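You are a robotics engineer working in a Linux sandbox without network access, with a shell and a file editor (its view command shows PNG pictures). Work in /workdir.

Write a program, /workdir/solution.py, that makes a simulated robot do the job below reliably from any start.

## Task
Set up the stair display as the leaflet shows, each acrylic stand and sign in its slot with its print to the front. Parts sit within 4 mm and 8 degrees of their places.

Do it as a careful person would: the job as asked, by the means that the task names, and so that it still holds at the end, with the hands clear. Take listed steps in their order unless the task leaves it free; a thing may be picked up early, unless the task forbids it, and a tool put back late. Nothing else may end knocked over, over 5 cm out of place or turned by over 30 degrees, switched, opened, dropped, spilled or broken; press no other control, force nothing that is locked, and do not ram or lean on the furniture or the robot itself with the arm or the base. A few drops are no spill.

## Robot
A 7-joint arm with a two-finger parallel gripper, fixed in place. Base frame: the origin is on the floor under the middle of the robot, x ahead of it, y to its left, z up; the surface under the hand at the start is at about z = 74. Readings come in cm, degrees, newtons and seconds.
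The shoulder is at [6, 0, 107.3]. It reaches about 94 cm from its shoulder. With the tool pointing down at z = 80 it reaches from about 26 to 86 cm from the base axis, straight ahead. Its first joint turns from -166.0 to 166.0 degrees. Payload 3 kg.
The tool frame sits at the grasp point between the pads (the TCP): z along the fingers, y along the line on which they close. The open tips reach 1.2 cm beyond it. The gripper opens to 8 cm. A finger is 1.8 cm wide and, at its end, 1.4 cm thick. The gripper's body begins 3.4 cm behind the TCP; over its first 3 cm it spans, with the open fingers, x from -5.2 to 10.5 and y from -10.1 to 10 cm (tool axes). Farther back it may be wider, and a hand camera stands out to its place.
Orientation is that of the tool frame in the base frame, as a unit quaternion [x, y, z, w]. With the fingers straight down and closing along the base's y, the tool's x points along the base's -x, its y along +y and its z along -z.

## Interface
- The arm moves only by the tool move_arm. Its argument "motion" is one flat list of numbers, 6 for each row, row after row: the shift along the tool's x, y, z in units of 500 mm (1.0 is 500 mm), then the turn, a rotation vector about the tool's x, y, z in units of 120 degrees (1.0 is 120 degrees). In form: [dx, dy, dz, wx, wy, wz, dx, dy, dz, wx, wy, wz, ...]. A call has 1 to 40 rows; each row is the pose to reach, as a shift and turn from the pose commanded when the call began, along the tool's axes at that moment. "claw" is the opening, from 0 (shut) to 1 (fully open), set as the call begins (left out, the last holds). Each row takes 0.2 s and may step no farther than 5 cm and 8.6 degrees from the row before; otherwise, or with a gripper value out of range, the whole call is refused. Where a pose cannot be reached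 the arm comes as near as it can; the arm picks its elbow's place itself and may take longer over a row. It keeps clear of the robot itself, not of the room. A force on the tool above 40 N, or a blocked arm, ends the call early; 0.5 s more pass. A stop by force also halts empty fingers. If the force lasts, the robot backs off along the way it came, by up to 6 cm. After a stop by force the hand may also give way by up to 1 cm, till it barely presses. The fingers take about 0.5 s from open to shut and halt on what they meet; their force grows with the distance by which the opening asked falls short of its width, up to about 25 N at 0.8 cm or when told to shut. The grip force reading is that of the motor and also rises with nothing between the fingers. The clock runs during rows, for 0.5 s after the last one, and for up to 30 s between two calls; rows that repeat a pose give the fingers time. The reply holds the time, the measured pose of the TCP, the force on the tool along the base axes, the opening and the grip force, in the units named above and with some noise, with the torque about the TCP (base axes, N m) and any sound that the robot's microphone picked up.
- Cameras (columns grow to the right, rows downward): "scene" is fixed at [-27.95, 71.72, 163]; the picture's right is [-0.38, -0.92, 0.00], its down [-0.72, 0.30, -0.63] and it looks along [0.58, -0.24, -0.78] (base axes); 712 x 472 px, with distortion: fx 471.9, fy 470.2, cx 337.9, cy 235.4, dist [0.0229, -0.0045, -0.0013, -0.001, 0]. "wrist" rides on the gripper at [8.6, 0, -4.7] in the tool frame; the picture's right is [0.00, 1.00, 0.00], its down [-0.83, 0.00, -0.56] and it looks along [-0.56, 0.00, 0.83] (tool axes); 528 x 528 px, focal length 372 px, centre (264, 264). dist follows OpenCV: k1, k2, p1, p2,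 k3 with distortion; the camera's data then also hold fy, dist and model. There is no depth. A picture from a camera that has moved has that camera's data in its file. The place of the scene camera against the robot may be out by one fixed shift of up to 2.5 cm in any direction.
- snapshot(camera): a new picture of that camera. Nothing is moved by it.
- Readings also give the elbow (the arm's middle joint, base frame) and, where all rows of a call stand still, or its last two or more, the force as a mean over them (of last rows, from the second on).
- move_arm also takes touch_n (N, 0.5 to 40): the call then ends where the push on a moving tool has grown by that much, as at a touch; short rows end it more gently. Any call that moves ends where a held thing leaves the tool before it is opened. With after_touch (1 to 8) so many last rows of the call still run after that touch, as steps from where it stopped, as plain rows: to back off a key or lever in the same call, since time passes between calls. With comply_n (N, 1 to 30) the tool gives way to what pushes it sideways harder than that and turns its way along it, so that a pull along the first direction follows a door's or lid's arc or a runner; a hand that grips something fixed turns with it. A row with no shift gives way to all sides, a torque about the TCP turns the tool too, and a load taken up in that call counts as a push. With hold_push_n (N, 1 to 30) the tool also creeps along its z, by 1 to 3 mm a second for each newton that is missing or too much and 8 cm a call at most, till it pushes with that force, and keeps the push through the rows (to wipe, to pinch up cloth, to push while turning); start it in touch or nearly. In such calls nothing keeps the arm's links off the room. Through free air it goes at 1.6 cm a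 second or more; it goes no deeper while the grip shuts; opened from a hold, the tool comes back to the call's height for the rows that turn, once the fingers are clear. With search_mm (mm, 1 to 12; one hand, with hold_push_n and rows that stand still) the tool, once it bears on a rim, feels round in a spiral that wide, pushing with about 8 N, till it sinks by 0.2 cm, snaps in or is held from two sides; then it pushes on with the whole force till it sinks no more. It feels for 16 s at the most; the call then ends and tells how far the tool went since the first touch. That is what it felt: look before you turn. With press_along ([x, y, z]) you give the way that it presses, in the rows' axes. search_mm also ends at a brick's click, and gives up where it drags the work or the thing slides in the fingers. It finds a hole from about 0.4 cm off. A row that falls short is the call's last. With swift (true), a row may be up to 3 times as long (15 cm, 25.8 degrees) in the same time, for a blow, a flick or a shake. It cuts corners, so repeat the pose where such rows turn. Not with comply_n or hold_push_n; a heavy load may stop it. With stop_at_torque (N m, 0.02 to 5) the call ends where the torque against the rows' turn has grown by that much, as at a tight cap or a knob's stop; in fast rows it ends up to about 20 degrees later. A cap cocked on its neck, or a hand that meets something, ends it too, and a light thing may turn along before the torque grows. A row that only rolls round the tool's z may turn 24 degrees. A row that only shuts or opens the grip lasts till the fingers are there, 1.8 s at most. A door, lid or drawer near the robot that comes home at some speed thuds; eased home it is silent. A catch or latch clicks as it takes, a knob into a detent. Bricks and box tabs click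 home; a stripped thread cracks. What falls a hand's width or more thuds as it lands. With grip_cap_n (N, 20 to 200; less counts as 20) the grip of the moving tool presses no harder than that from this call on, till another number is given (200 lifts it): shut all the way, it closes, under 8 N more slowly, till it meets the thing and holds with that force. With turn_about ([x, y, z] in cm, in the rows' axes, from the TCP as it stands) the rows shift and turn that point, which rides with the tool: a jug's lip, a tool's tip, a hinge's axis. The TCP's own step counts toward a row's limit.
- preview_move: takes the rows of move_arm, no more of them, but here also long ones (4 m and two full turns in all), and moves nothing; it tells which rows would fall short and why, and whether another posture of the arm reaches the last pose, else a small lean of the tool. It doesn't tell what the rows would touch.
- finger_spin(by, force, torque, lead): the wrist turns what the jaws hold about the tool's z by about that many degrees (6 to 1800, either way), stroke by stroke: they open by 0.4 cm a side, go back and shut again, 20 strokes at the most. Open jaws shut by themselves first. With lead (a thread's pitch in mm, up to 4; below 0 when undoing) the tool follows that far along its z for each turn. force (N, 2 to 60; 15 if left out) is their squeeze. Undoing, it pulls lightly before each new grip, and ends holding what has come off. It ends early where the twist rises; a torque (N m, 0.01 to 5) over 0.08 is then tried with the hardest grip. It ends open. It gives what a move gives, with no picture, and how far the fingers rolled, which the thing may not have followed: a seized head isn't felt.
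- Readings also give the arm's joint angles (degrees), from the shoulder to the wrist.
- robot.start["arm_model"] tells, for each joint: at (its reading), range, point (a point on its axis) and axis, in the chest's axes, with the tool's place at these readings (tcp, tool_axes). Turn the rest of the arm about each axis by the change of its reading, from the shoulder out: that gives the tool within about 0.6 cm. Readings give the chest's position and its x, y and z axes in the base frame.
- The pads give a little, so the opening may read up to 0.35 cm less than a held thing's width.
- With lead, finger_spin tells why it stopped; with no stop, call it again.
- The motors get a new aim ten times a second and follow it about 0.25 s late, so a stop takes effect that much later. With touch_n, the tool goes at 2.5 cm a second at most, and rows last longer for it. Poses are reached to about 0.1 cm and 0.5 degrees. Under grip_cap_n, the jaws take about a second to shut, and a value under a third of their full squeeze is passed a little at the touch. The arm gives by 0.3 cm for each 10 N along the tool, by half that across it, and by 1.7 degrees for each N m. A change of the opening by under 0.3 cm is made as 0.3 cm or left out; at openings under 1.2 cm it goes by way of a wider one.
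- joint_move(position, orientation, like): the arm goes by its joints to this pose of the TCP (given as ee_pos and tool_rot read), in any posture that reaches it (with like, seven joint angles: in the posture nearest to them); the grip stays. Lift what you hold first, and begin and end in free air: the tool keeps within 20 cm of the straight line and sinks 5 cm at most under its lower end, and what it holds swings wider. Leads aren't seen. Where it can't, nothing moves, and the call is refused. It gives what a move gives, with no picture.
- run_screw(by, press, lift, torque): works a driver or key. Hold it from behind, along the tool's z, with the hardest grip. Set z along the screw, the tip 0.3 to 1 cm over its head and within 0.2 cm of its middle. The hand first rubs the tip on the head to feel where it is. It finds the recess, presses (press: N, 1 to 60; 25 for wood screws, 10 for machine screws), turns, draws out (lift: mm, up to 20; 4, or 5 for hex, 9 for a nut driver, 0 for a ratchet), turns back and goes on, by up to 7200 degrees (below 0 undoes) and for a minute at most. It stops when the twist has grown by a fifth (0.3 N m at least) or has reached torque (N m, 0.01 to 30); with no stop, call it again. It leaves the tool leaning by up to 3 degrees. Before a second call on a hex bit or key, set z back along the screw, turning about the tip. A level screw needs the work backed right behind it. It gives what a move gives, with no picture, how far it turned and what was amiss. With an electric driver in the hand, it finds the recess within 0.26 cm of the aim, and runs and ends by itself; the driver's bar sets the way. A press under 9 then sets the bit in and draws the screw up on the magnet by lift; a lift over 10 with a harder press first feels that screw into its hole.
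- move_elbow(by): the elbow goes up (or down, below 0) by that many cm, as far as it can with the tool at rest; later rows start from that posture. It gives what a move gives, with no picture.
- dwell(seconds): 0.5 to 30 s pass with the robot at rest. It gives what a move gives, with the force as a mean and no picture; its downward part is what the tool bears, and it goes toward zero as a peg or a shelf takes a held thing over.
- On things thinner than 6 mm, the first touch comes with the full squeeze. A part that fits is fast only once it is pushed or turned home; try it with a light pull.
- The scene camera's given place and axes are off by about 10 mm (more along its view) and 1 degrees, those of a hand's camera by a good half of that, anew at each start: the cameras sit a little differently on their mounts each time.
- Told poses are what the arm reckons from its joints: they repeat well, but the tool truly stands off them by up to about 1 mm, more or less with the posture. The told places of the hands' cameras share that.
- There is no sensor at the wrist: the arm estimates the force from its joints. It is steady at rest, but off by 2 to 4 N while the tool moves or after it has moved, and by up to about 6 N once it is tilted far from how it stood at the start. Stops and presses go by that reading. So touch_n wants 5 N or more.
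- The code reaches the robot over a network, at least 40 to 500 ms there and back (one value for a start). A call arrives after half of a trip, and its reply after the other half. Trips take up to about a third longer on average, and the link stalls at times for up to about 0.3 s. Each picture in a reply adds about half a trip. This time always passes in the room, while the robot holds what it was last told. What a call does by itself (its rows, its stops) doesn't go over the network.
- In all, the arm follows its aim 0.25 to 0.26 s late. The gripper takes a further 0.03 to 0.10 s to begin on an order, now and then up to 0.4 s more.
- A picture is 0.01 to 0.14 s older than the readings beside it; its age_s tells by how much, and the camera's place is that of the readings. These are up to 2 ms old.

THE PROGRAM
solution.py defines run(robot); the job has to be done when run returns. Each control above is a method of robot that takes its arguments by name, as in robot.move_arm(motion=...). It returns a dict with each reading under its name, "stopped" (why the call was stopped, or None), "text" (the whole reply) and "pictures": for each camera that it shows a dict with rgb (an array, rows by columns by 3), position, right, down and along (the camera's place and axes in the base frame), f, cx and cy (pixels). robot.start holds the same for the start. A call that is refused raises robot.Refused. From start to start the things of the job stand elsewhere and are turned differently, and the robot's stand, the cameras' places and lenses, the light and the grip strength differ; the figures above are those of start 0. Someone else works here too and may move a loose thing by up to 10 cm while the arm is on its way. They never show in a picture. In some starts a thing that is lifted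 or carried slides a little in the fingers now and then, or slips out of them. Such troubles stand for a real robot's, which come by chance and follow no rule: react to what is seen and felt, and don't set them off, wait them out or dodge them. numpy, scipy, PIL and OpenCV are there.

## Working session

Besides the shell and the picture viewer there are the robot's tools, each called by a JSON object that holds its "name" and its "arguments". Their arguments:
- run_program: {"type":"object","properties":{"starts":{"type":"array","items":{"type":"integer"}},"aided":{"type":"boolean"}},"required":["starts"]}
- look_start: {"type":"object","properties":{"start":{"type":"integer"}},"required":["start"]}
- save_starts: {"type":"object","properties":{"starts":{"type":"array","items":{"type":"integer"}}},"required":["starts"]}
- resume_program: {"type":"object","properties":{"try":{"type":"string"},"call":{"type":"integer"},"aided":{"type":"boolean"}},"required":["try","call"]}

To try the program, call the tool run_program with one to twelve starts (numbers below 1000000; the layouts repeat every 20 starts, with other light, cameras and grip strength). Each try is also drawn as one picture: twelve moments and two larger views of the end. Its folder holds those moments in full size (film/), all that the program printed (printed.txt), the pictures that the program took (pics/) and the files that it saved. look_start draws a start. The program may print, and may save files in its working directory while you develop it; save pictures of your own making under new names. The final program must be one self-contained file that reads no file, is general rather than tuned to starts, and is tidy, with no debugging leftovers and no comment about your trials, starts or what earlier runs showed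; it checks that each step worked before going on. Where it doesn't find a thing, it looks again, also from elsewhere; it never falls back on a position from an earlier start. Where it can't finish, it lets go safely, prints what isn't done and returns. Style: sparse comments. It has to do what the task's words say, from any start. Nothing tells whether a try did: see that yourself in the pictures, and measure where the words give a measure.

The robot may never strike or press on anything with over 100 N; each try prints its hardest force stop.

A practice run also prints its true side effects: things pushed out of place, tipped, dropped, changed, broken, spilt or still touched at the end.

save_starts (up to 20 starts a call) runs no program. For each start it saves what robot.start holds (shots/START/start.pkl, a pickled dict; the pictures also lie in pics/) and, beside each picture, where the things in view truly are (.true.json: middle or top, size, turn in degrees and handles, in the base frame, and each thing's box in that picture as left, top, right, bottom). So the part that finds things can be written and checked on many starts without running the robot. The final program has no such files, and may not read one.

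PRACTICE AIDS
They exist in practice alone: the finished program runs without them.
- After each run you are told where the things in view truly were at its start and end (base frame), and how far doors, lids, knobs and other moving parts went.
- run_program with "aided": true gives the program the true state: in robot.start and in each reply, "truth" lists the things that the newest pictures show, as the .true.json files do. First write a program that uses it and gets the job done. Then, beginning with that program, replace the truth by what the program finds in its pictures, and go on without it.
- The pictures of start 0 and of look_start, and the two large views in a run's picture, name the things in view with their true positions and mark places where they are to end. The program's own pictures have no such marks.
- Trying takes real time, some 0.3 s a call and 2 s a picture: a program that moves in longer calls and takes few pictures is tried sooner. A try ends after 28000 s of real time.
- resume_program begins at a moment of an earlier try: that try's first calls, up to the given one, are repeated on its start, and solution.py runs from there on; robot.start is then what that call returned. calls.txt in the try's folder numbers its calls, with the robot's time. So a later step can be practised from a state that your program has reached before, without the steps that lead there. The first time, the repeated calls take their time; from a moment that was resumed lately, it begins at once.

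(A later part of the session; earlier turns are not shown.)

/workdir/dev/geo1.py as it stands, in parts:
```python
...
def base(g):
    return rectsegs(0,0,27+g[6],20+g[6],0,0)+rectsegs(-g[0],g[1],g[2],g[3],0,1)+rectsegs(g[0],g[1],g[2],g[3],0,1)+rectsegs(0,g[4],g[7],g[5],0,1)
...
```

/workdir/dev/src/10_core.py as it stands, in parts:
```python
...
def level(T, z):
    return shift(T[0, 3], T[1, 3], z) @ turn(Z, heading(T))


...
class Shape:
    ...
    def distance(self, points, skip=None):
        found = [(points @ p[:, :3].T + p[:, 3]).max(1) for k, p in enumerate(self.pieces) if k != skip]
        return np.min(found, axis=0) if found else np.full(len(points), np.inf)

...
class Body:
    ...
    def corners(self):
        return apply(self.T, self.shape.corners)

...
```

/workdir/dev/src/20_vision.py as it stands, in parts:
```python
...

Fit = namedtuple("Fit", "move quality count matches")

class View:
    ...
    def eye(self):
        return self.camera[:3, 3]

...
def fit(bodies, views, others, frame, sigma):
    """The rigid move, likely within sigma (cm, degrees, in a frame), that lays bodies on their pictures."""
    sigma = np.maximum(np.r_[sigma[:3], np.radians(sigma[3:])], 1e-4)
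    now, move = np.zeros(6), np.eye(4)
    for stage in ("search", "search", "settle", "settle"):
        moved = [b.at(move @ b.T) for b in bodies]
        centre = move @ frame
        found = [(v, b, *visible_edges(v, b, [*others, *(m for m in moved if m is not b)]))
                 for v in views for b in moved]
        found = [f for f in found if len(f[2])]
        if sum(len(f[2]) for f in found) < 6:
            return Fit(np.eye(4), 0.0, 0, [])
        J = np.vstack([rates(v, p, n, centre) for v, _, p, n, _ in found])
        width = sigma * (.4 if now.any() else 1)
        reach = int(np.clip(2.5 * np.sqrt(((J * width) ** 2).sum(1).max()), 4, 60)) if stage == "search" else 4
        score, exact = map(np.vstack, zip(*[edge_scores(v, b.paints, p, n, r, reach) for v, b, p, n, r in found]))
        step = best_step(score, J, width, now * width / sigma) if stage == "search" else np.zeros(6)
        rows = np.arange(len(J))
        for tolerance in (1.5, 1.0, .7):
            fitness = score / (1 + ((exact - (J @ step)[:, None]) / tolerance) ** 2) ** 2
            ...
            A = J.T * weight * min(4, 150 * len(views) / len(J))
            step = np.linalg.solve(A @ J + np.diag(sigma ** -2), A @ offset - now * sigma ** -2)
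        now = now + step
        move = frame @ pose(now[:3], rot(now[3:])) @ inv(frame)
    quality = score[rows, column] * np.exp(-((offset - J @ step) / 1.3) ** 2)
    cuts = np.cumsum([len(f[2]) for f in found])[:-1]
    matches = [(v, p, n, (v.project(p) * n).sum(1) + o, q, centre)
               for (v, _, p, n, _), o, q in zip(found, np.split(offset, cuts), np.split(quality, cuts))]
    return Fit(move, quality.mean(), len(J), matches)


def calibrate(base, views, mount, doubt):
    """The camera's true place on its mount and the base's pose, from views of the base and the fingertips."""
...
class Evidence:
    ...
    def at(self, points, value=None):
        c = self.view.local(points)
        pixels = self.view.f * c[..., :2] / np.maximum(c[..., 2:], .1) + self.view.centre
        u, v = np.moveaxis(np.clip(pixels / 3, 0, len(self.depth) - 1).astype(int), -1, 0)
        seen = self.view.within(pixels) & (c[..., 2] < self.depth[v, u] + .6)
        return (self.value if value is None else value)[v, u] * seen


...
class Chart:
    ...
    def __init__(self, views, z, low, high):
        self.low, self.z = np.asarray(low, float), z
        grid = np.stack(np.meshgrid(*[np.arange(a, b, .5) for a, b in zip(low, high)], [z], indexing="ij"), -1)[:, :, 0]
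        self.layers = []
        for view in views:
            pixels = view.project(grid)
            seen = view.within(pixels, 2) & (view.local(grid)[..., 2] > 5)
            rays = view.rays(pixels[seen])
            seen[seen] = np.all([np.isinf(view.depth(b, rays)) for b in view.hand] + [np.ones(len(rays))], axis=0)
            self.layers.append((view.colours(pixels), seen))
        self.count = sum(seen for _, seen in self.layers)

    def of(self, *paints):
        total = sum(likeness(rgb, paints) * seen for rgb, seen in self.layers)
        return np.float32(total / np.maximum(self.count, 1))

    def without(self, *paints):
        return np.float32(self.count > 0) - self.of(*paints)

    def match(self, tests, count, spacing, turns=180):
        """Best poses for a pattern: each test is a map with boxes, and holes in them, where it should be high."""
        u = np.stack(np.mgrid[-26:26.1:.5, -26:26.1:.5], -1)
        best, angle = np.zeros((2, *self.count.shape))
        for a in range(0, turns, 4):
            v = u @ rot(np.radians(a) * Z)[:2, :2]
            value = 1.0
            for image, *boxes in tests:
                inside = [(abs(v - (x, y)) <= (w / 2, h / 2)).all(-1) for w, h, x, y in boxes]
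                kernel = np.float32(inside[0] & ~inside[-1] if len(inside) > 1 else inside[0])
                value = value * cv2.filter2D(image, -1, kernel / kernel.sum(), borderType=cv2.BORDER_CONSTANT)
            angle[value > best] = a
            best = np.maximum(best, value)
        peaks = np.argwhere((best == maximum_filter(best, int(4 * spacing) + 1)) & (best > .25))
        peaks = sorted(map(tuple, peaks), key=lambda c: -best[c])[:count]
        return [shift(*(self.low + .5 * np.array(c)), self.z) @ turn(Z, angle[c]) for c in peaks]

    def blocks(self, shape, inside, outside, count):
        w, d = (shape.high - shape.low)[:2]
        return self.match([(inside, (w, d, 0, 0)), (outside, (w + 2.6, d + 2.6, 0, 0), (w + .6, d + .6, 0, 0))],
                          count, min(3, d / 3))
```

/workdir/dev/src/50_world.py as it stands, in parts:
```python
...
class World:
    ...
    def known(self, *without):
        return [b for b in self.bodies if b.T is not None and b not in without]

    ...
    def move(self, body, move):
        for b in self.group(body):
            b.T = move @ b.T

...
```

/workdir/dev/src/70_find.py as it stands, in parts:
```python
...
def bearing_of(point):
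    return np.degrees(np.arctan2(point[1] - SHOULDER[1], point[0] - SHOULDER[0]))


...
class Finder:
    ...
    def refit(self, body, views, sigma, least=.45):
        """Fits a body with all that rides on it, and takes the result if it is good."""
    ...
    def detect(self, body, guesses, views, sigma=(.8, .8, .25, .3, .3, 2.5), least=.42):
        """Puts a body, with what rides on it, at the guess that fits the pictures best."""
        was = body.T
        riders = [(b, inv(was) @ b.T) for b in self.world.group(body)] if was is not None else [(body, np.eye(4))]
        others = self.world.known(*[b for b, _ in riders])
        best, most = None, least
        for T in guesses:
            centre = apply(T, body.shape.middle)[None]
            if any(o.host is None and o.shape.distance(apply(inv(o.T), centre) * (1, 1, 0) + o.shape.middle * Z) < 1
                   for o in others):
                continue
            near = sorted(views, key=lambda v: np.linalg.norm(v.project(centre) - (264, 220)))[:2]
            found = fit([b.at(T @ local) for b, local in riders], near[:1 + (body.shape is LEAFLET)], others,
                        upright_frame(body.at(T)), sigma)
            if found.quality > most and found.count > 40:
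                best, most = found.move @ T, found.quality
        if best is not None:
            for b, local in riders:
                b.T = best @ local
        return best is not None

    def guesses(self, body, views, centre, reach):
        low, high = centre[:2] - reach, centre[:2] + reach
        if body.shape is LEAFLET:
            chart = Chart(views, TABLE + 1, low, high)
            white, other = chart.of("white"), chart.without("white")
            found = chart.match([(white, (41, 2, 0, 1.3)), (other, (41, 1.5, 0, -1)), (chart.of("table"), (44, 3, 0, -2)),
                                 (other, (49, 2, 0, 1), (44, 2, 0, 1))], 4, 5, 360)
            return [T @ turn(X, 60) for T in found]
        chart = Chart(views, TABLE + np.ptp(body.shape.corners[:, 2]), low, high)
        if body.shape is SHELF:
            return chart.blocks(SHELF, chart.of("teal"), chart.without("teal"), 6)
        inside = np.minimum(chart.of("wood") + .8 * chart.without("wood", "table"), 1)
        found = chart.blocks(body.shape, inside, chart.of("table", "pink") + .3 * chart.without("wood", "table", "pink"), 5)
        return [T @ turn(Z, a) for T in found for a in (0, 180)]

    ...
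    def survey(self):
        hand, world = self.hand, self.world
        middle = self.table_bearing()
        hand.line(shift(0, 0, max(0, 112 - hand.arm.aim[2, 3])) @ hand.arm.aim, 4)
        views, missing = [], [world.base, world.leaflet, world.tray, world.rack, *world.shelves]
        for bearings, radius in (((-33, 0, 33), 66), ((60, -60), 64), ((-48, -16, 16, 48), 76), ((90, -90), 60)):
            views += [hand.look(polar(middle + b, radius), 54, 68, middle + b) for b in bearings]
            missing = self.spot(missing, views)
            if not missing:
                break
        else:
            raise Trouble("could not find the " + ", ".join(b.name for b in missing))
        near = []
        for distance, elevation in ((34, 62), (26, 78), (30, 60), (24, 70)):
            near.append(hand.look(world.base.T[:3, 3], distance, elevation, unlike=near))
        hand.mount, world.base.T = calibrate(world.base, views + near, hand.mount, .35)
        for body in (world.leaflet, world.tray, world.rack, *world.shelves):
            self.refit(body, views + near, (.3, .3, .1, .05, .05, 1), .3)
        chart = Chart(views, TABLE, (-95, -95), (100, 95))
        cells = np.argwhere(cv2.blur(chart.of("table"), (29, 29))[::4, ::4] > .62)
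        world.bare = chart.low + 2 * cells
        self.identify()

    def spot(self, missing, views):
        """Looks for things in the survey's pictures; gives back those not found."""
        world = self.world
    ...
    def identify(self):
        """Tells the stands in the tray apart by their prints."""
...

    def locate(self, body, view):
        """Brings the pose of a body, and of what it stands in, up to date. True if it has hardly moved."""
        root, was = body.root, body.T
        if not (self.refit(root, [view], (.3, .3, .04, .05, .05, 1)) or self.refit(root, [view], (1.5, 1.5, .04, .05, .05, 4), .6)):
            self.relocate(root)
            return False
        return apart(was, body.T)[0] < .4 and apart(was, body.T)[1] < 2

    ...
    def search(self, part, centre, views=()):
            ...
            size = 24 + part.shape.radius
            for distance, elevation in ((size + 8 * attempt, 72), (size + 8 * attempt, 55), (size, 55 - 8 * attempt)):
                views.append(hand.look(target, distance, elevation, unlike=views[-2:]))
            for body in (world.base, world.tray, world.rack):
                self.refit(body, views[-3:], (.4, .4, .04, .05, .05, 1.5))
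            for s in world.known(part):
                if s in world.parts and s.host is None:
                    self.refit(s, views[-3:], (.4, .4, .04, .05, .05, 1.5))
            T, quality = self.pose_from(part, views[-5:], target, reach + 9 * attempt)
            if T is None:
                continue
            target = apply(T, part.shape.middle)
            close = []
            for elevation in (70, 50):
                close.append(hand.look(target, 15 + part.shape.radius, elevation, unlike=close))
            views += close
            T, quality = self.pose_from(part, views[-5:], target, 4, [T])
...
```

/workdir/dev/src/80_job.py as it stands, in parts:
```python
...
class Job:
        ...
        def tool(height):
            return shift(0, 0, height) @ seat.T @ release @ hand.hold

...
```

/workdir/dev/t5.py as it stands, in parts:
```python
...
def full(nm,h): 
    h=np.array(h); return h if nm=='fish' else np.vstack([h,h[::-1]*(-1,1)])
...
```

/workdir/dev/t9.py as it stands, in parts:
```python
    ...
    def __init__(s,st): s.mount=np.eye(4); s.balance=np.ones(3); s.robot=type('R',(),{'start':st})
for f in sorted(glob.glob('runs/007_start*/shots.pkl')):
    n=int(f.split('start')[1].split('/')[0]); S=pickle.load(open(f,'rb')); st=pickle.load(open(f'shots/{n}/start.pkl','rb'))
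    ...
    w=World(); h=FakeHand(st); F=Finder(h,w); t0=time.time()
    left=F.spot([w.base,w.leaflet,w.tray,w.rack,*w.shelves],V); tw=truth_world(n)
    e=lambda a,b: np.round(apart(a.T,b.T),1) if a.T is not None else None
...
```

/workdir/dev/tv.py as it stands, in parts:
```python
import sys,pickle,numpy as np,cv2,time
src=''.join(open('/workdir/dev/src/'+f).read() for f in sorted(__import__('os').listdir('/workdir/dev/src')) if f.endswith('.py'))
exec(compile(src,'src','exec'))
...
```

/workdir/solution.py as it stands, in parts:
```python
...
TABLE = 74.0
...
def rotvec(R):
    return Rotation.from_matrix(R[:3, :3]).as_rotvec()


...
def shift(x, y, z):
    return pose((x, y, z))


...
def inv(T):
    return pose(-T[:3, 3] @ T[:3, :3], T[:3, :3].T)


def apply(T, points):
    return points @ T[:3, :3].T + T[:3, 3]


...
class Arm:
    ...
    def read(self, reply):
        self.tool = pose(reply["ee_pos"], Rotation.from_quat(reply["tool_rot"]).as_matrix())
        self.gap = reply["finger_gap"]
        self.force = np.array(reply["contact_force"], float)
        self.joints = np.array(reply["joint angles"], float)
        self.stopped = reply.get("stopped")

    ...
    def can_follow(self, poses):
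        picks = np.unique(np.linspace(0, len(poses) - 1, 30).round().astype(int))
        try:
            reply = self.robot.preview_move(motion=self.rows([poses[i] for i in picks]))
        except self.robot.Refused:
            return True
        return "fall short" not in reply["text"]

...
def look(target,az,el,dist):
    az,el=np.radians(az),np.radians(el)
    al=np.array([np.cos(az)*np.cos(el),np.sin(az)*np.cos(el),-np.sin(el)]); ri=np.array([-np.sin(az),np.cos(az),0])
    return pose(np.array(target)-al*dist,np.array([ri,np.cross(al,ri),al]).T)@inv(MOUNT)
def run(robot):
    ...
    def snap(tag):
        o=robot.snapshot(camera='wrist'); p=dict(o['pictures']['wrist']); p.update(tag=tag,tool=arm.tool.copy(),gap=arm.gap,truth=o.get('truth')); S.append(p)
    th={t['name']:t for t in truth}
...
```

View /workdir/v/a.png

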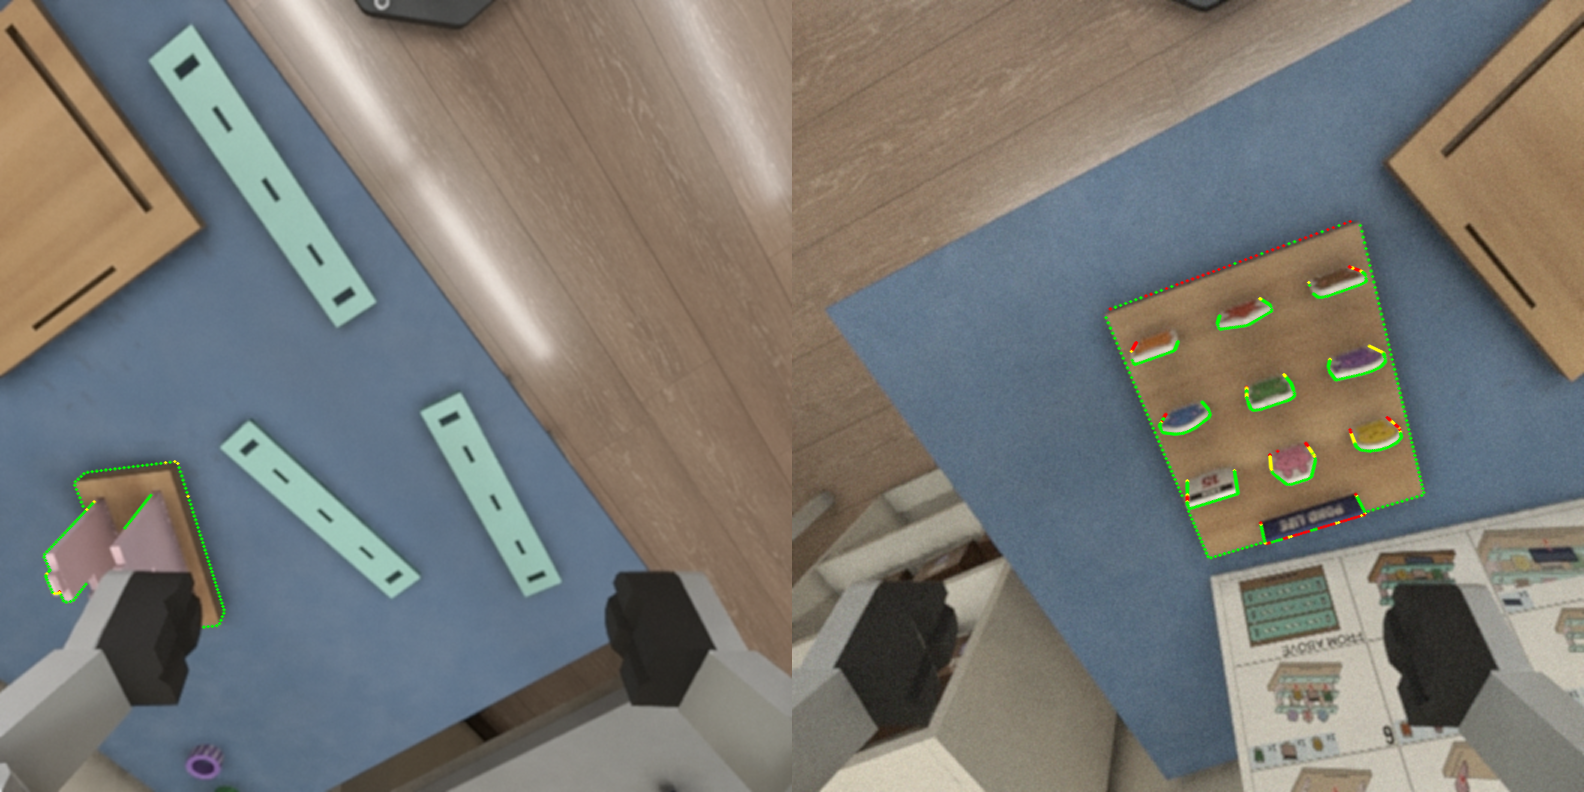

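```bash
cd /workdir; python3 - <<'EOF'
def sub(f,a,b,n=1):
    p='/workdir/dev/src/'+f; s=open(p).read(); assert s.count(a)>=1,(f,a); open(p,'w').write(s.replace(a,b))
sub('20_vision.py','Fit = namedtuple("Fit", "move quality count matches")','Fit = namedtuple("Fit", "move quality count first matches")')
sub('20_vision.py','return Fit(np.eye(4), 0.0, 0, [])','return Fit(np.eye(4), 0.0, 0, 0.0, [])')
sub('20_vision.py','''    return Fit(move, quality.mean(), len(J), matches)''','''    first = np.concatenate([np.full(len(f[2]), f[1] is moved[0]) for f in found])
    return Fit(move, quality.mean(), len(J), quality[first].sum() / max(first.sum(), 20), matches)''')
sub('20_vision.py','''        self.layers = []
''','''        self.grid, self.layers = grid, []
''')
sub('20_vision.py','''    def match(self, tests''','''    def free_of(self, bodies):
        free = np.ones(self.count.shape, np.float32)
        for body in bodies:
            outline = cv2.convexHull(np.int32(2 * (body.corners[:, :2] - self.low))[:, ::-1].copy())
            cv2.fillConvexPoly(free, outline, 0)
        return free

    def match(self, tests''')
sub('20_vision.py','self.grid, self.layers = grid, []','self.layers = []')
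sub('70_find.py','''        best, most = None, least
        for T in guesses:
            centre = apply(T, body.shape.middle)[None]
            if any(o.host is None and o.shape.distance(apply(inv(o.T), centre) * (1, 1, 0) + o.shape.middle * Z) < 1
                   for o in others):
                continue
''','''        best, most = None, least - .12
        for T in guesses:
            centre = apply(T, body.shape.middle)[None]
''')
sub('70_find.py','if found.quality > most and found.count > 40:','if found.quality > most and found.first > least and found.count > 40:')
sub('70_find.py','''        if body.shape is SHELF:
            return chart.blocks(SHELF, chart.of("teal"), chart.without("teal"), 6)
        inside = np.minimum(chart.of("wood") + .8 * chart.without("wood", "table"), 1)
        found = chart.blocks(body.shape, inside, chart.of("table", "pink") + .3 * chart.without("wood", "table", "pink"), 5)
''','''        free = chart.free_of([b for b in self.world.known(body) if b.host is None])
        if body.shape is SHELF:
            return chart.blocks(SHELF, free * chart.of("teal"), chart.without("teal"), 3)
        inside = free * np.minimum(chart.of("wood") + .8 * chart.without("wood", "table"), 1)
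        found = chart.blocks(body.shape, inside, chart.of("table", "pink") + .3 * chart.without("wood", "table", "pink"), 4)
''')
sub('70_find.py','''[world.base, world.leaflet, world.tray, world.rack, *world.shelves]
        for bearings, radius in (((-33, 0, 33), 66), ((60, -60), 64), ((-48, -16, 16, 48), 76), ((90, -90), 60)):''','''[world.base, world.leaflet, world.tray, *world.shelves, world.rack]
        for bearings, radius in (((-39, -13, 13, 39), 69), ((64, -64), 64), ((-52, -26, 0, 26, 52), 78), ((90, -90), 60)):''')
sub('70_find.py','''        hand.mount, world.base.T = calibrate(world.base, views + near, hand.mount, .35)
''','''        for doubt in (1, .25):
            hand.mount, world.base.T = calibrate(world.base, views + near, hand.mount, doubt)
''')
sub('70_find.py','self.refit(body, views + near, (.3, .3, .1, .05, .05, 1), .3)','self.refit(body, views + near, (.6, .6, .3, .3, .3, 1.5), .3)\n            if body is not world.leaflet:\n                world.move(body, level(body.T, TABLE + np.ptp(body.shape.corners[:, 2])) @ inv(body.T))')
sub('70_find.py','''        self.identify()

''','''        self.identify()
        self.orient_panels()

''')
sub('70_find.py','''    def locate(self''','''    def orient_panels(self):
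        world = self.world
        views = [self.hand.look(apply(world.rack.T, 3 * Z), 32, 62, bearing_of(world.rack.middle))]
        for part in world.panels:
            ways = [s for s in world.seats(part) if s.slot == part.seat.slot]
            part.sit(max(ways, key=lambda s: fit([part.at(s.T)], views, world.known(part), s.T, np.full(6, .3)).quality))
        self.refit(world.rack, views, (.4, .4, .05, .05, .05, 1), .3)

    def locate(self''')
EOF
cat > dev/debug.py <<'EOF'


# ---- development only
import pickle as _pk, time as _tm, traceback as _tb, builtins as _bi
_log = open("log.txt", "w", buffering=1); _shots = []; _state = {"clock": 0, "calls": 0, "truth": None}
def _p(*a): _bi.print(f"[{_state['calls']} {_state['clock']:.0f}s p{len(_shots)}]", *a, file=_log)
def print(*a): _p("PRINT", *a); _bi.print(*a)
def _f(T): return f"{T[:3,3].round(2)} {np.degrees(rotvec(T)).round(1)}"
def _wrap(cls, name, post=None, pre=None):
    old = getattr(cls, name)
    def new(self, *a, **k):
        if pre: pre(self, *a, **k)
        r = old(self, *a, **k)
        if post: post(self, r, *a, **k)
        return r
    setattr(cls, name, new)
class _Robot:
    def __init__(s, r): s.r = r; s.start = r.start; s.Refused = r.Refused
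    def __getattr__(s, n):
        def call(**k):
            o = getattr(s.r, n)(**k); _state["calls"] += 1; _state["clock"] = o.get("clock", _state["clock"])
            if n == "snapshot": _state["truth"] = o.get("truth"); _state["pic"] = o["pictures"]
            if n == "preview_move" and "fall short" in o["text"]: _p("preview", o["text"][:260])
            if o.get("stopped") or "heard" in o.get("text", ""): _p("  stop:", (o.get("stopped") or "")[:60], [l for l in o["text"].split("\n") if "heard" in l], o.get("ee_pos"), o.get("contact_force"), o.get("finger_gap"))
            return o
        return call
def _snap(self, v):
    w = self.world
    _shots.append(dict(pic=_state["pic"]["wrist"], mount=self.mount, balance=self.balance, tool=v.tool, gap=self.arm.gap, truth=_state["truth"], call=_state["calls"],
        poses=[b.T for b in w.bodies], held=w.bodies.index(self.held) if self.held else None,
        seats=[(p.seat.slot, p.seat.proper, p.seat.local) if p.seat else None for p in w.parts]))
    if not _state["truth"] is None and self.held:
        t = min([t for t in _state["truth"] if self.held.name.split()[-1] in t["name"]] or [None], key=lambda t: t and np.linalg.norm(t["centre"] - self.held.middle))
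        if t: _p("  held truth-est", (t["centre"] - self.held.middle).round(2), "tilt", t["tilt"])
_wrap(Hand, "snap", _snap)
_fit = fit
def fit(bodies, views, others, frame, sigma):
    r = _fit(bodies, views, others, frame, sigma)
    if _state.get("quiet", 0) == 0: _p(f"  fit {bodies[0].name}+{len(bodies)-1} v{len(views)} q{r.quality:.2f}/{r.first:.2f} n{r.count}", _f(inv(frame) @ r.move @ frame))
    return r
def _quiet(cls, name):
    old = getattr(cls, name)
    def new(*a, **k):
        _state["quiet"] = _state.get("quiet", 0) + 1
        try: return old(*a, **k)
        finally: _state["quiet"] -= 1
    setattr(cls, name, new)
for _n in ("survey", "detect", "pose_from"): _quiet(Finder, _n)
_wrap(Finder, "survey", lambda s, r: _p("survey mount", _f(s.hand.mount), "base", _f(s.world.base.T), "bare", len(s.world.bare), [p.seat.slot[1] for p in s.world.stands]))
_wrap(Finder, "detect", lambda s, r, b, *a, **k: _p("detect", b.name, r and _f(b.T)))
_wrap(Finder, "pose_from", lambda s, r, b, *a, **k: _p("pose_from", b.name, r[0] is not None and _f(r[0] @ shift(*b.shape.middle)), round(r[1], 2)))
def _step(s, st):
    g = GRIPS[st.part.shape][st.grip]; A, B = st.part.T @ g.tool, st.seat.T @ st.release @ g.tool
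    _p(f"STEP {st.part.name} c{st.cost:.1f} w{g.width:.1f} tcp{g.tool[:3,3].round(1)} tilt{np.degrees(np.arccos(min(1,-A[2,2]))):.0f}/{np.degrees(np.arccos(min(1,-B[2,2]))):.0f} -> {st.seat.slot} {st.seat.proper} rel{st.release[1,3]:.1f}/{np.degrees(rotvec(st.release)[0]):.0f}")
_wrap(Job, "pick", lambda s, r, st: _p("  picked gap", s.arm.gap, "q", s.arm.joints.round()), _step)
_wrap(Job, "insert", lambda s, r, goal, entry, beyond: _p("  insert", r, "left", round(s.arm.tool[2, 3] - goal[2, 3], 2), "of", round(entry, 2), "off", (inv(goal) @ s.arm.tool)[:2, 3].round(2), s.arm.force))
_wrap(Job, "fault", lambda s, r, p, v: r and _p("  fault", p.name, r))
_wrap(Job, "press", None, lambda s, p: _p("PRESS", p.name))
_wrap(Job, "inspect", None, lambda s: _p("INSPECT"))
_wrap(Finder, "search", lambda s, r, p, *a: _p("found", p.name, _f(p.T @ shift(*p.shape.middle)), p.seat and p.seat.slot, [t for t in _state["truth"] or [] if p.name.split()[-1] in t["name"] and np.linalg.norm(t["centre"] - p.middle) < 8]), lambda s, p, c, *a: _p("SEARCH", p.name, np.round(c, 1)))
_run = run
def run(robot):
    t = _tm.time()
    try: _run(_Robot(robot))
    except Exception: _p(_tb.format_exc()); _bi.print(_tb.format_exc()[-600:])
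    for s in _shots: s["pic"] = dict(s["pic"], rgb=cv2.imencode(".png", s["pic"]["rgb"])[1])
    _pk.dump(_shots, open("shots.pkl", "wb")); _p("real", round(_tm.time() - t), "cpu", round(_tm.process_time()))
EOF
cat > dev/build.sh <<'EOF'
#!/bin/bash
cd /workdir
if [ "$1" = final ]; then cat dev/src/*.py > solution.py; else cat dev/src/*.py dev/debug.py $2 > solution.py; fi
python3 -c "import ast;ast.parse(open('solution.py').read())" && wc -l solution.py
EOF
chmod +x dev/build.sh; sed -i 's/w.tray,w.rack,\*w.shelves\]/w.tray,*w.shelves,w.rack]/' dev/t9.py; python3 dev/t9.py 4 | cut -c1-110; dev/build.sh
```

```text
10 7.8 [] [ 0.14 -0.07 -0.07] base [0.2 0.1] tray [0.3 0.3] rack [0.6 0.3] [np.float64(0.4), np.float64(0.3), 
14 7.9 [] [ 0.08 -0.28 -0.85] base [0.3 0.1] tray [0.4 0.2] rack [0.5 0.5] [np.float64(0.4), np.float64(0.4), 
16 7.9 ['rack'] [ 0.    0.08 -1.2 ] base [0.1 0.3] tray [0.1 0.3] rack None [np.float64(0.2), np.float64(0.2),
2 7.8 [] [ 0.74  0.15 -0.47] base [0.7 1. ] tray [0.8 1.3] rack [1.1 1.5] [np.float64(0.7), np.float64(1.0), n
4 7.6 [] [-0.3  -0.03 -0.2 ] base [0.2 0.4] tray [0.2 0.4] rack [0.5 0.2] [np.float64(0.2), np.float64(0.3), n
5 7.6 [] [-0.42  0.37  0.95] base [0.3 0.3] tray [0.4 0.1] rack [0.4 0.2] [np.float64(0.3), np.float64(0.3), n
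7 7.7 [] [-0.07  0.07 -0.44] base [0.4 0.4] tray [0.4 0.7] rack [0.7 0.3] [np.float64(0.5), np.float64(0.5), n
8 7.7 [] [-0.08  0.46 -0.55] base [0.4 0.3] tray [0.4 0.1] rack [0.5 0.3] [np.float64(0.4), np.float64(0.5), n
1739 solution.py
```

{"name": "run_program", "arguments": {"starts": [2], "aided": true}}

```text
start 2: the program ran to its end; ended at 46 s after 20 calls; force stops 0; side effects: none; picture: runs/008_start2/film.png
truly, at the start (base frame, cm): display base middle [61.3, 16.9, 75.1], turned -39.0 degrees; stepped side panel middle [68.4, 53.9, 80.6], turned -89.0 degrees; stepped side panel middle [74.4, 54.0, 80.6], turned -89.0 degrees; slotted shelf middle [42.4, 50.7, 74.5], turned -86.0 degrees; slotted shelf middle [50.0, 56.1, 74.5], turned -86.0 degrees; slotted shelf middle [62.4, 49.5, 74.5], turned -90.0 degrees; frog acrylic stand middle [59.4, -16.3, 77.9], turned -86.0 degrees; price sign middle [67.5, -23.7, 77.7], turned -86.0 degrees; bird acrylic stand middle [66.2, -7.8, 77.7], turned -86.0 degrees; cat acrylic stand middle [52.5, -24.9, 78.0], turned -86.0 degrees; rabbit acrylic stand middle [66.9, -15.7, 78.3], turned -86.0 degrees; bear acrylic stand middle [51.3, -8.9, 77.9], turned -86.0 degrees; cloud acrylic stand middle [60.0, -24.3, 77.7], turned -86.0 degrees; star acrylic stand middle [51.9, -16.9, 78.0], turned -86.0 degrees; fish acrylic stand middle [58.8, -8.4, 77.7], turned -86.0 degrees; name plate middle [74.1, -15.2, 77.0], turned -86.0 degrees
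truly, at the end (base frame, cm): display base middle [61.3, 16.9, 75.1], turned -39.0 degrees; stepped side panel middle [68.4, 53.9, 80.6], turned -89.0 degrees; stepped side panel middle [74.4, 54.0, 80.6], turned -89.0 degrees; slotted shelf middle [42.4, 50.7, 74.5], turned -86.0 degrees; slotted shelf middle [50.0, 56.1, 74.5], turned -86.0 degrees; slotted shelf middle [62.4, 49.5, 74.5], turned -90.0 degrees; frog acrylic stand middle [59.4, -16.3, 77.9], turned -86.0 degrees; price sign middle [67.5, -23.7, 77.7], turned -86.0 degrees; bird acrylic stand middle [66.2, -7.8, 77.7], turned -86.0 degrees; cat acrylic stand middle [52.5, -24.9, 78.0], turned -86.0 degrees; rabbit acrylic stand middle [66.9, -15.7, 78.3], turned -86.0 degrees; bear acrylic stand middle [51.3, -8.9, 77.9], turned -86.0 degrees; cloud acrylic stand middle [60.0, -24.3, 77.7], turned -86.0 degrees; star acrylic stand middle [51.9, -16.9, 78.0], turned -86.0 degrees; fish acrylic stand middle [58.8, -8.4, 77.7], turned -86.0 degrees; name plate middle [74.1, -15.2, 77.0], turned -86.0 degrees
no place to look from
Not in place: side panel, side panel, shelf, shelf, shelf, cloud, star, fish, cat, rabbit, bear, frog, bird, price, name plate
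```

```bash
cd /workdir && cat runs/008_start2/log.txt | head -50; wc -l dev/src/* dev/debug.py solution.py; cat dev/build.sh
```

```text
[9 11s p4] detect base [61.32 17.09 75.66] [  0.3   0.3 -37.8]
[9 11s p4] detect leaflet [87.41 -2.22 74.61] [ 46.2 -47.7 -81.9]
[9 11s p4] detect tray [ 62.49 -16.15  76.01] [  0.2  -0.2 -85.4]
[9 11s p4] detect shelf [42.55 50.7  74.97] [ 0.  -0.1 93.9]
[9 11s p4] detect shelf [50.18 56.13 74.92] [ 0.  -0.  93.7]
[9 11s p4] detect shelf [62.51 49.5  75.02] [ 0.   0.  90.1]
[9 11s p4] detect rack [71.78 54.1  75.94] [  0.1   0.1 -88.3]
[19 44s p9] PRINT no place to look from
[20 46s p9] PRINT Not in place: side panel, side panel, shelf, shelf, shelf, cloud, star, fish, cat, rabbit, bear, frog, bird, price, name plate
[20 46s p9] real 40 cpu 11
   176 dev/src/10_core.py
    53 dev/src/15_parts.py
   349 dev/src/20_vision.py
   120 dev/src/30_arm.py
   131 dev/src/40_grasp.py
   153 dev/src/50_world.py
   122 dev/src/60_hand.py
   256 dev/src/70_find.py
   312 dev/src/80_job.py
    67 dev/debug.py
  1739 solution.py
  3478 total
#!/bin/bash
cd /workdir
if [ "$1" = final ]; then cat dev/src/*.py > solution.py; else cat dev/src/*.py dev/debug.py $2 > solution.py; fi
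python3 -c "import ast;ast.parse(open('solution.py').read())" && wc -l solution.py
```

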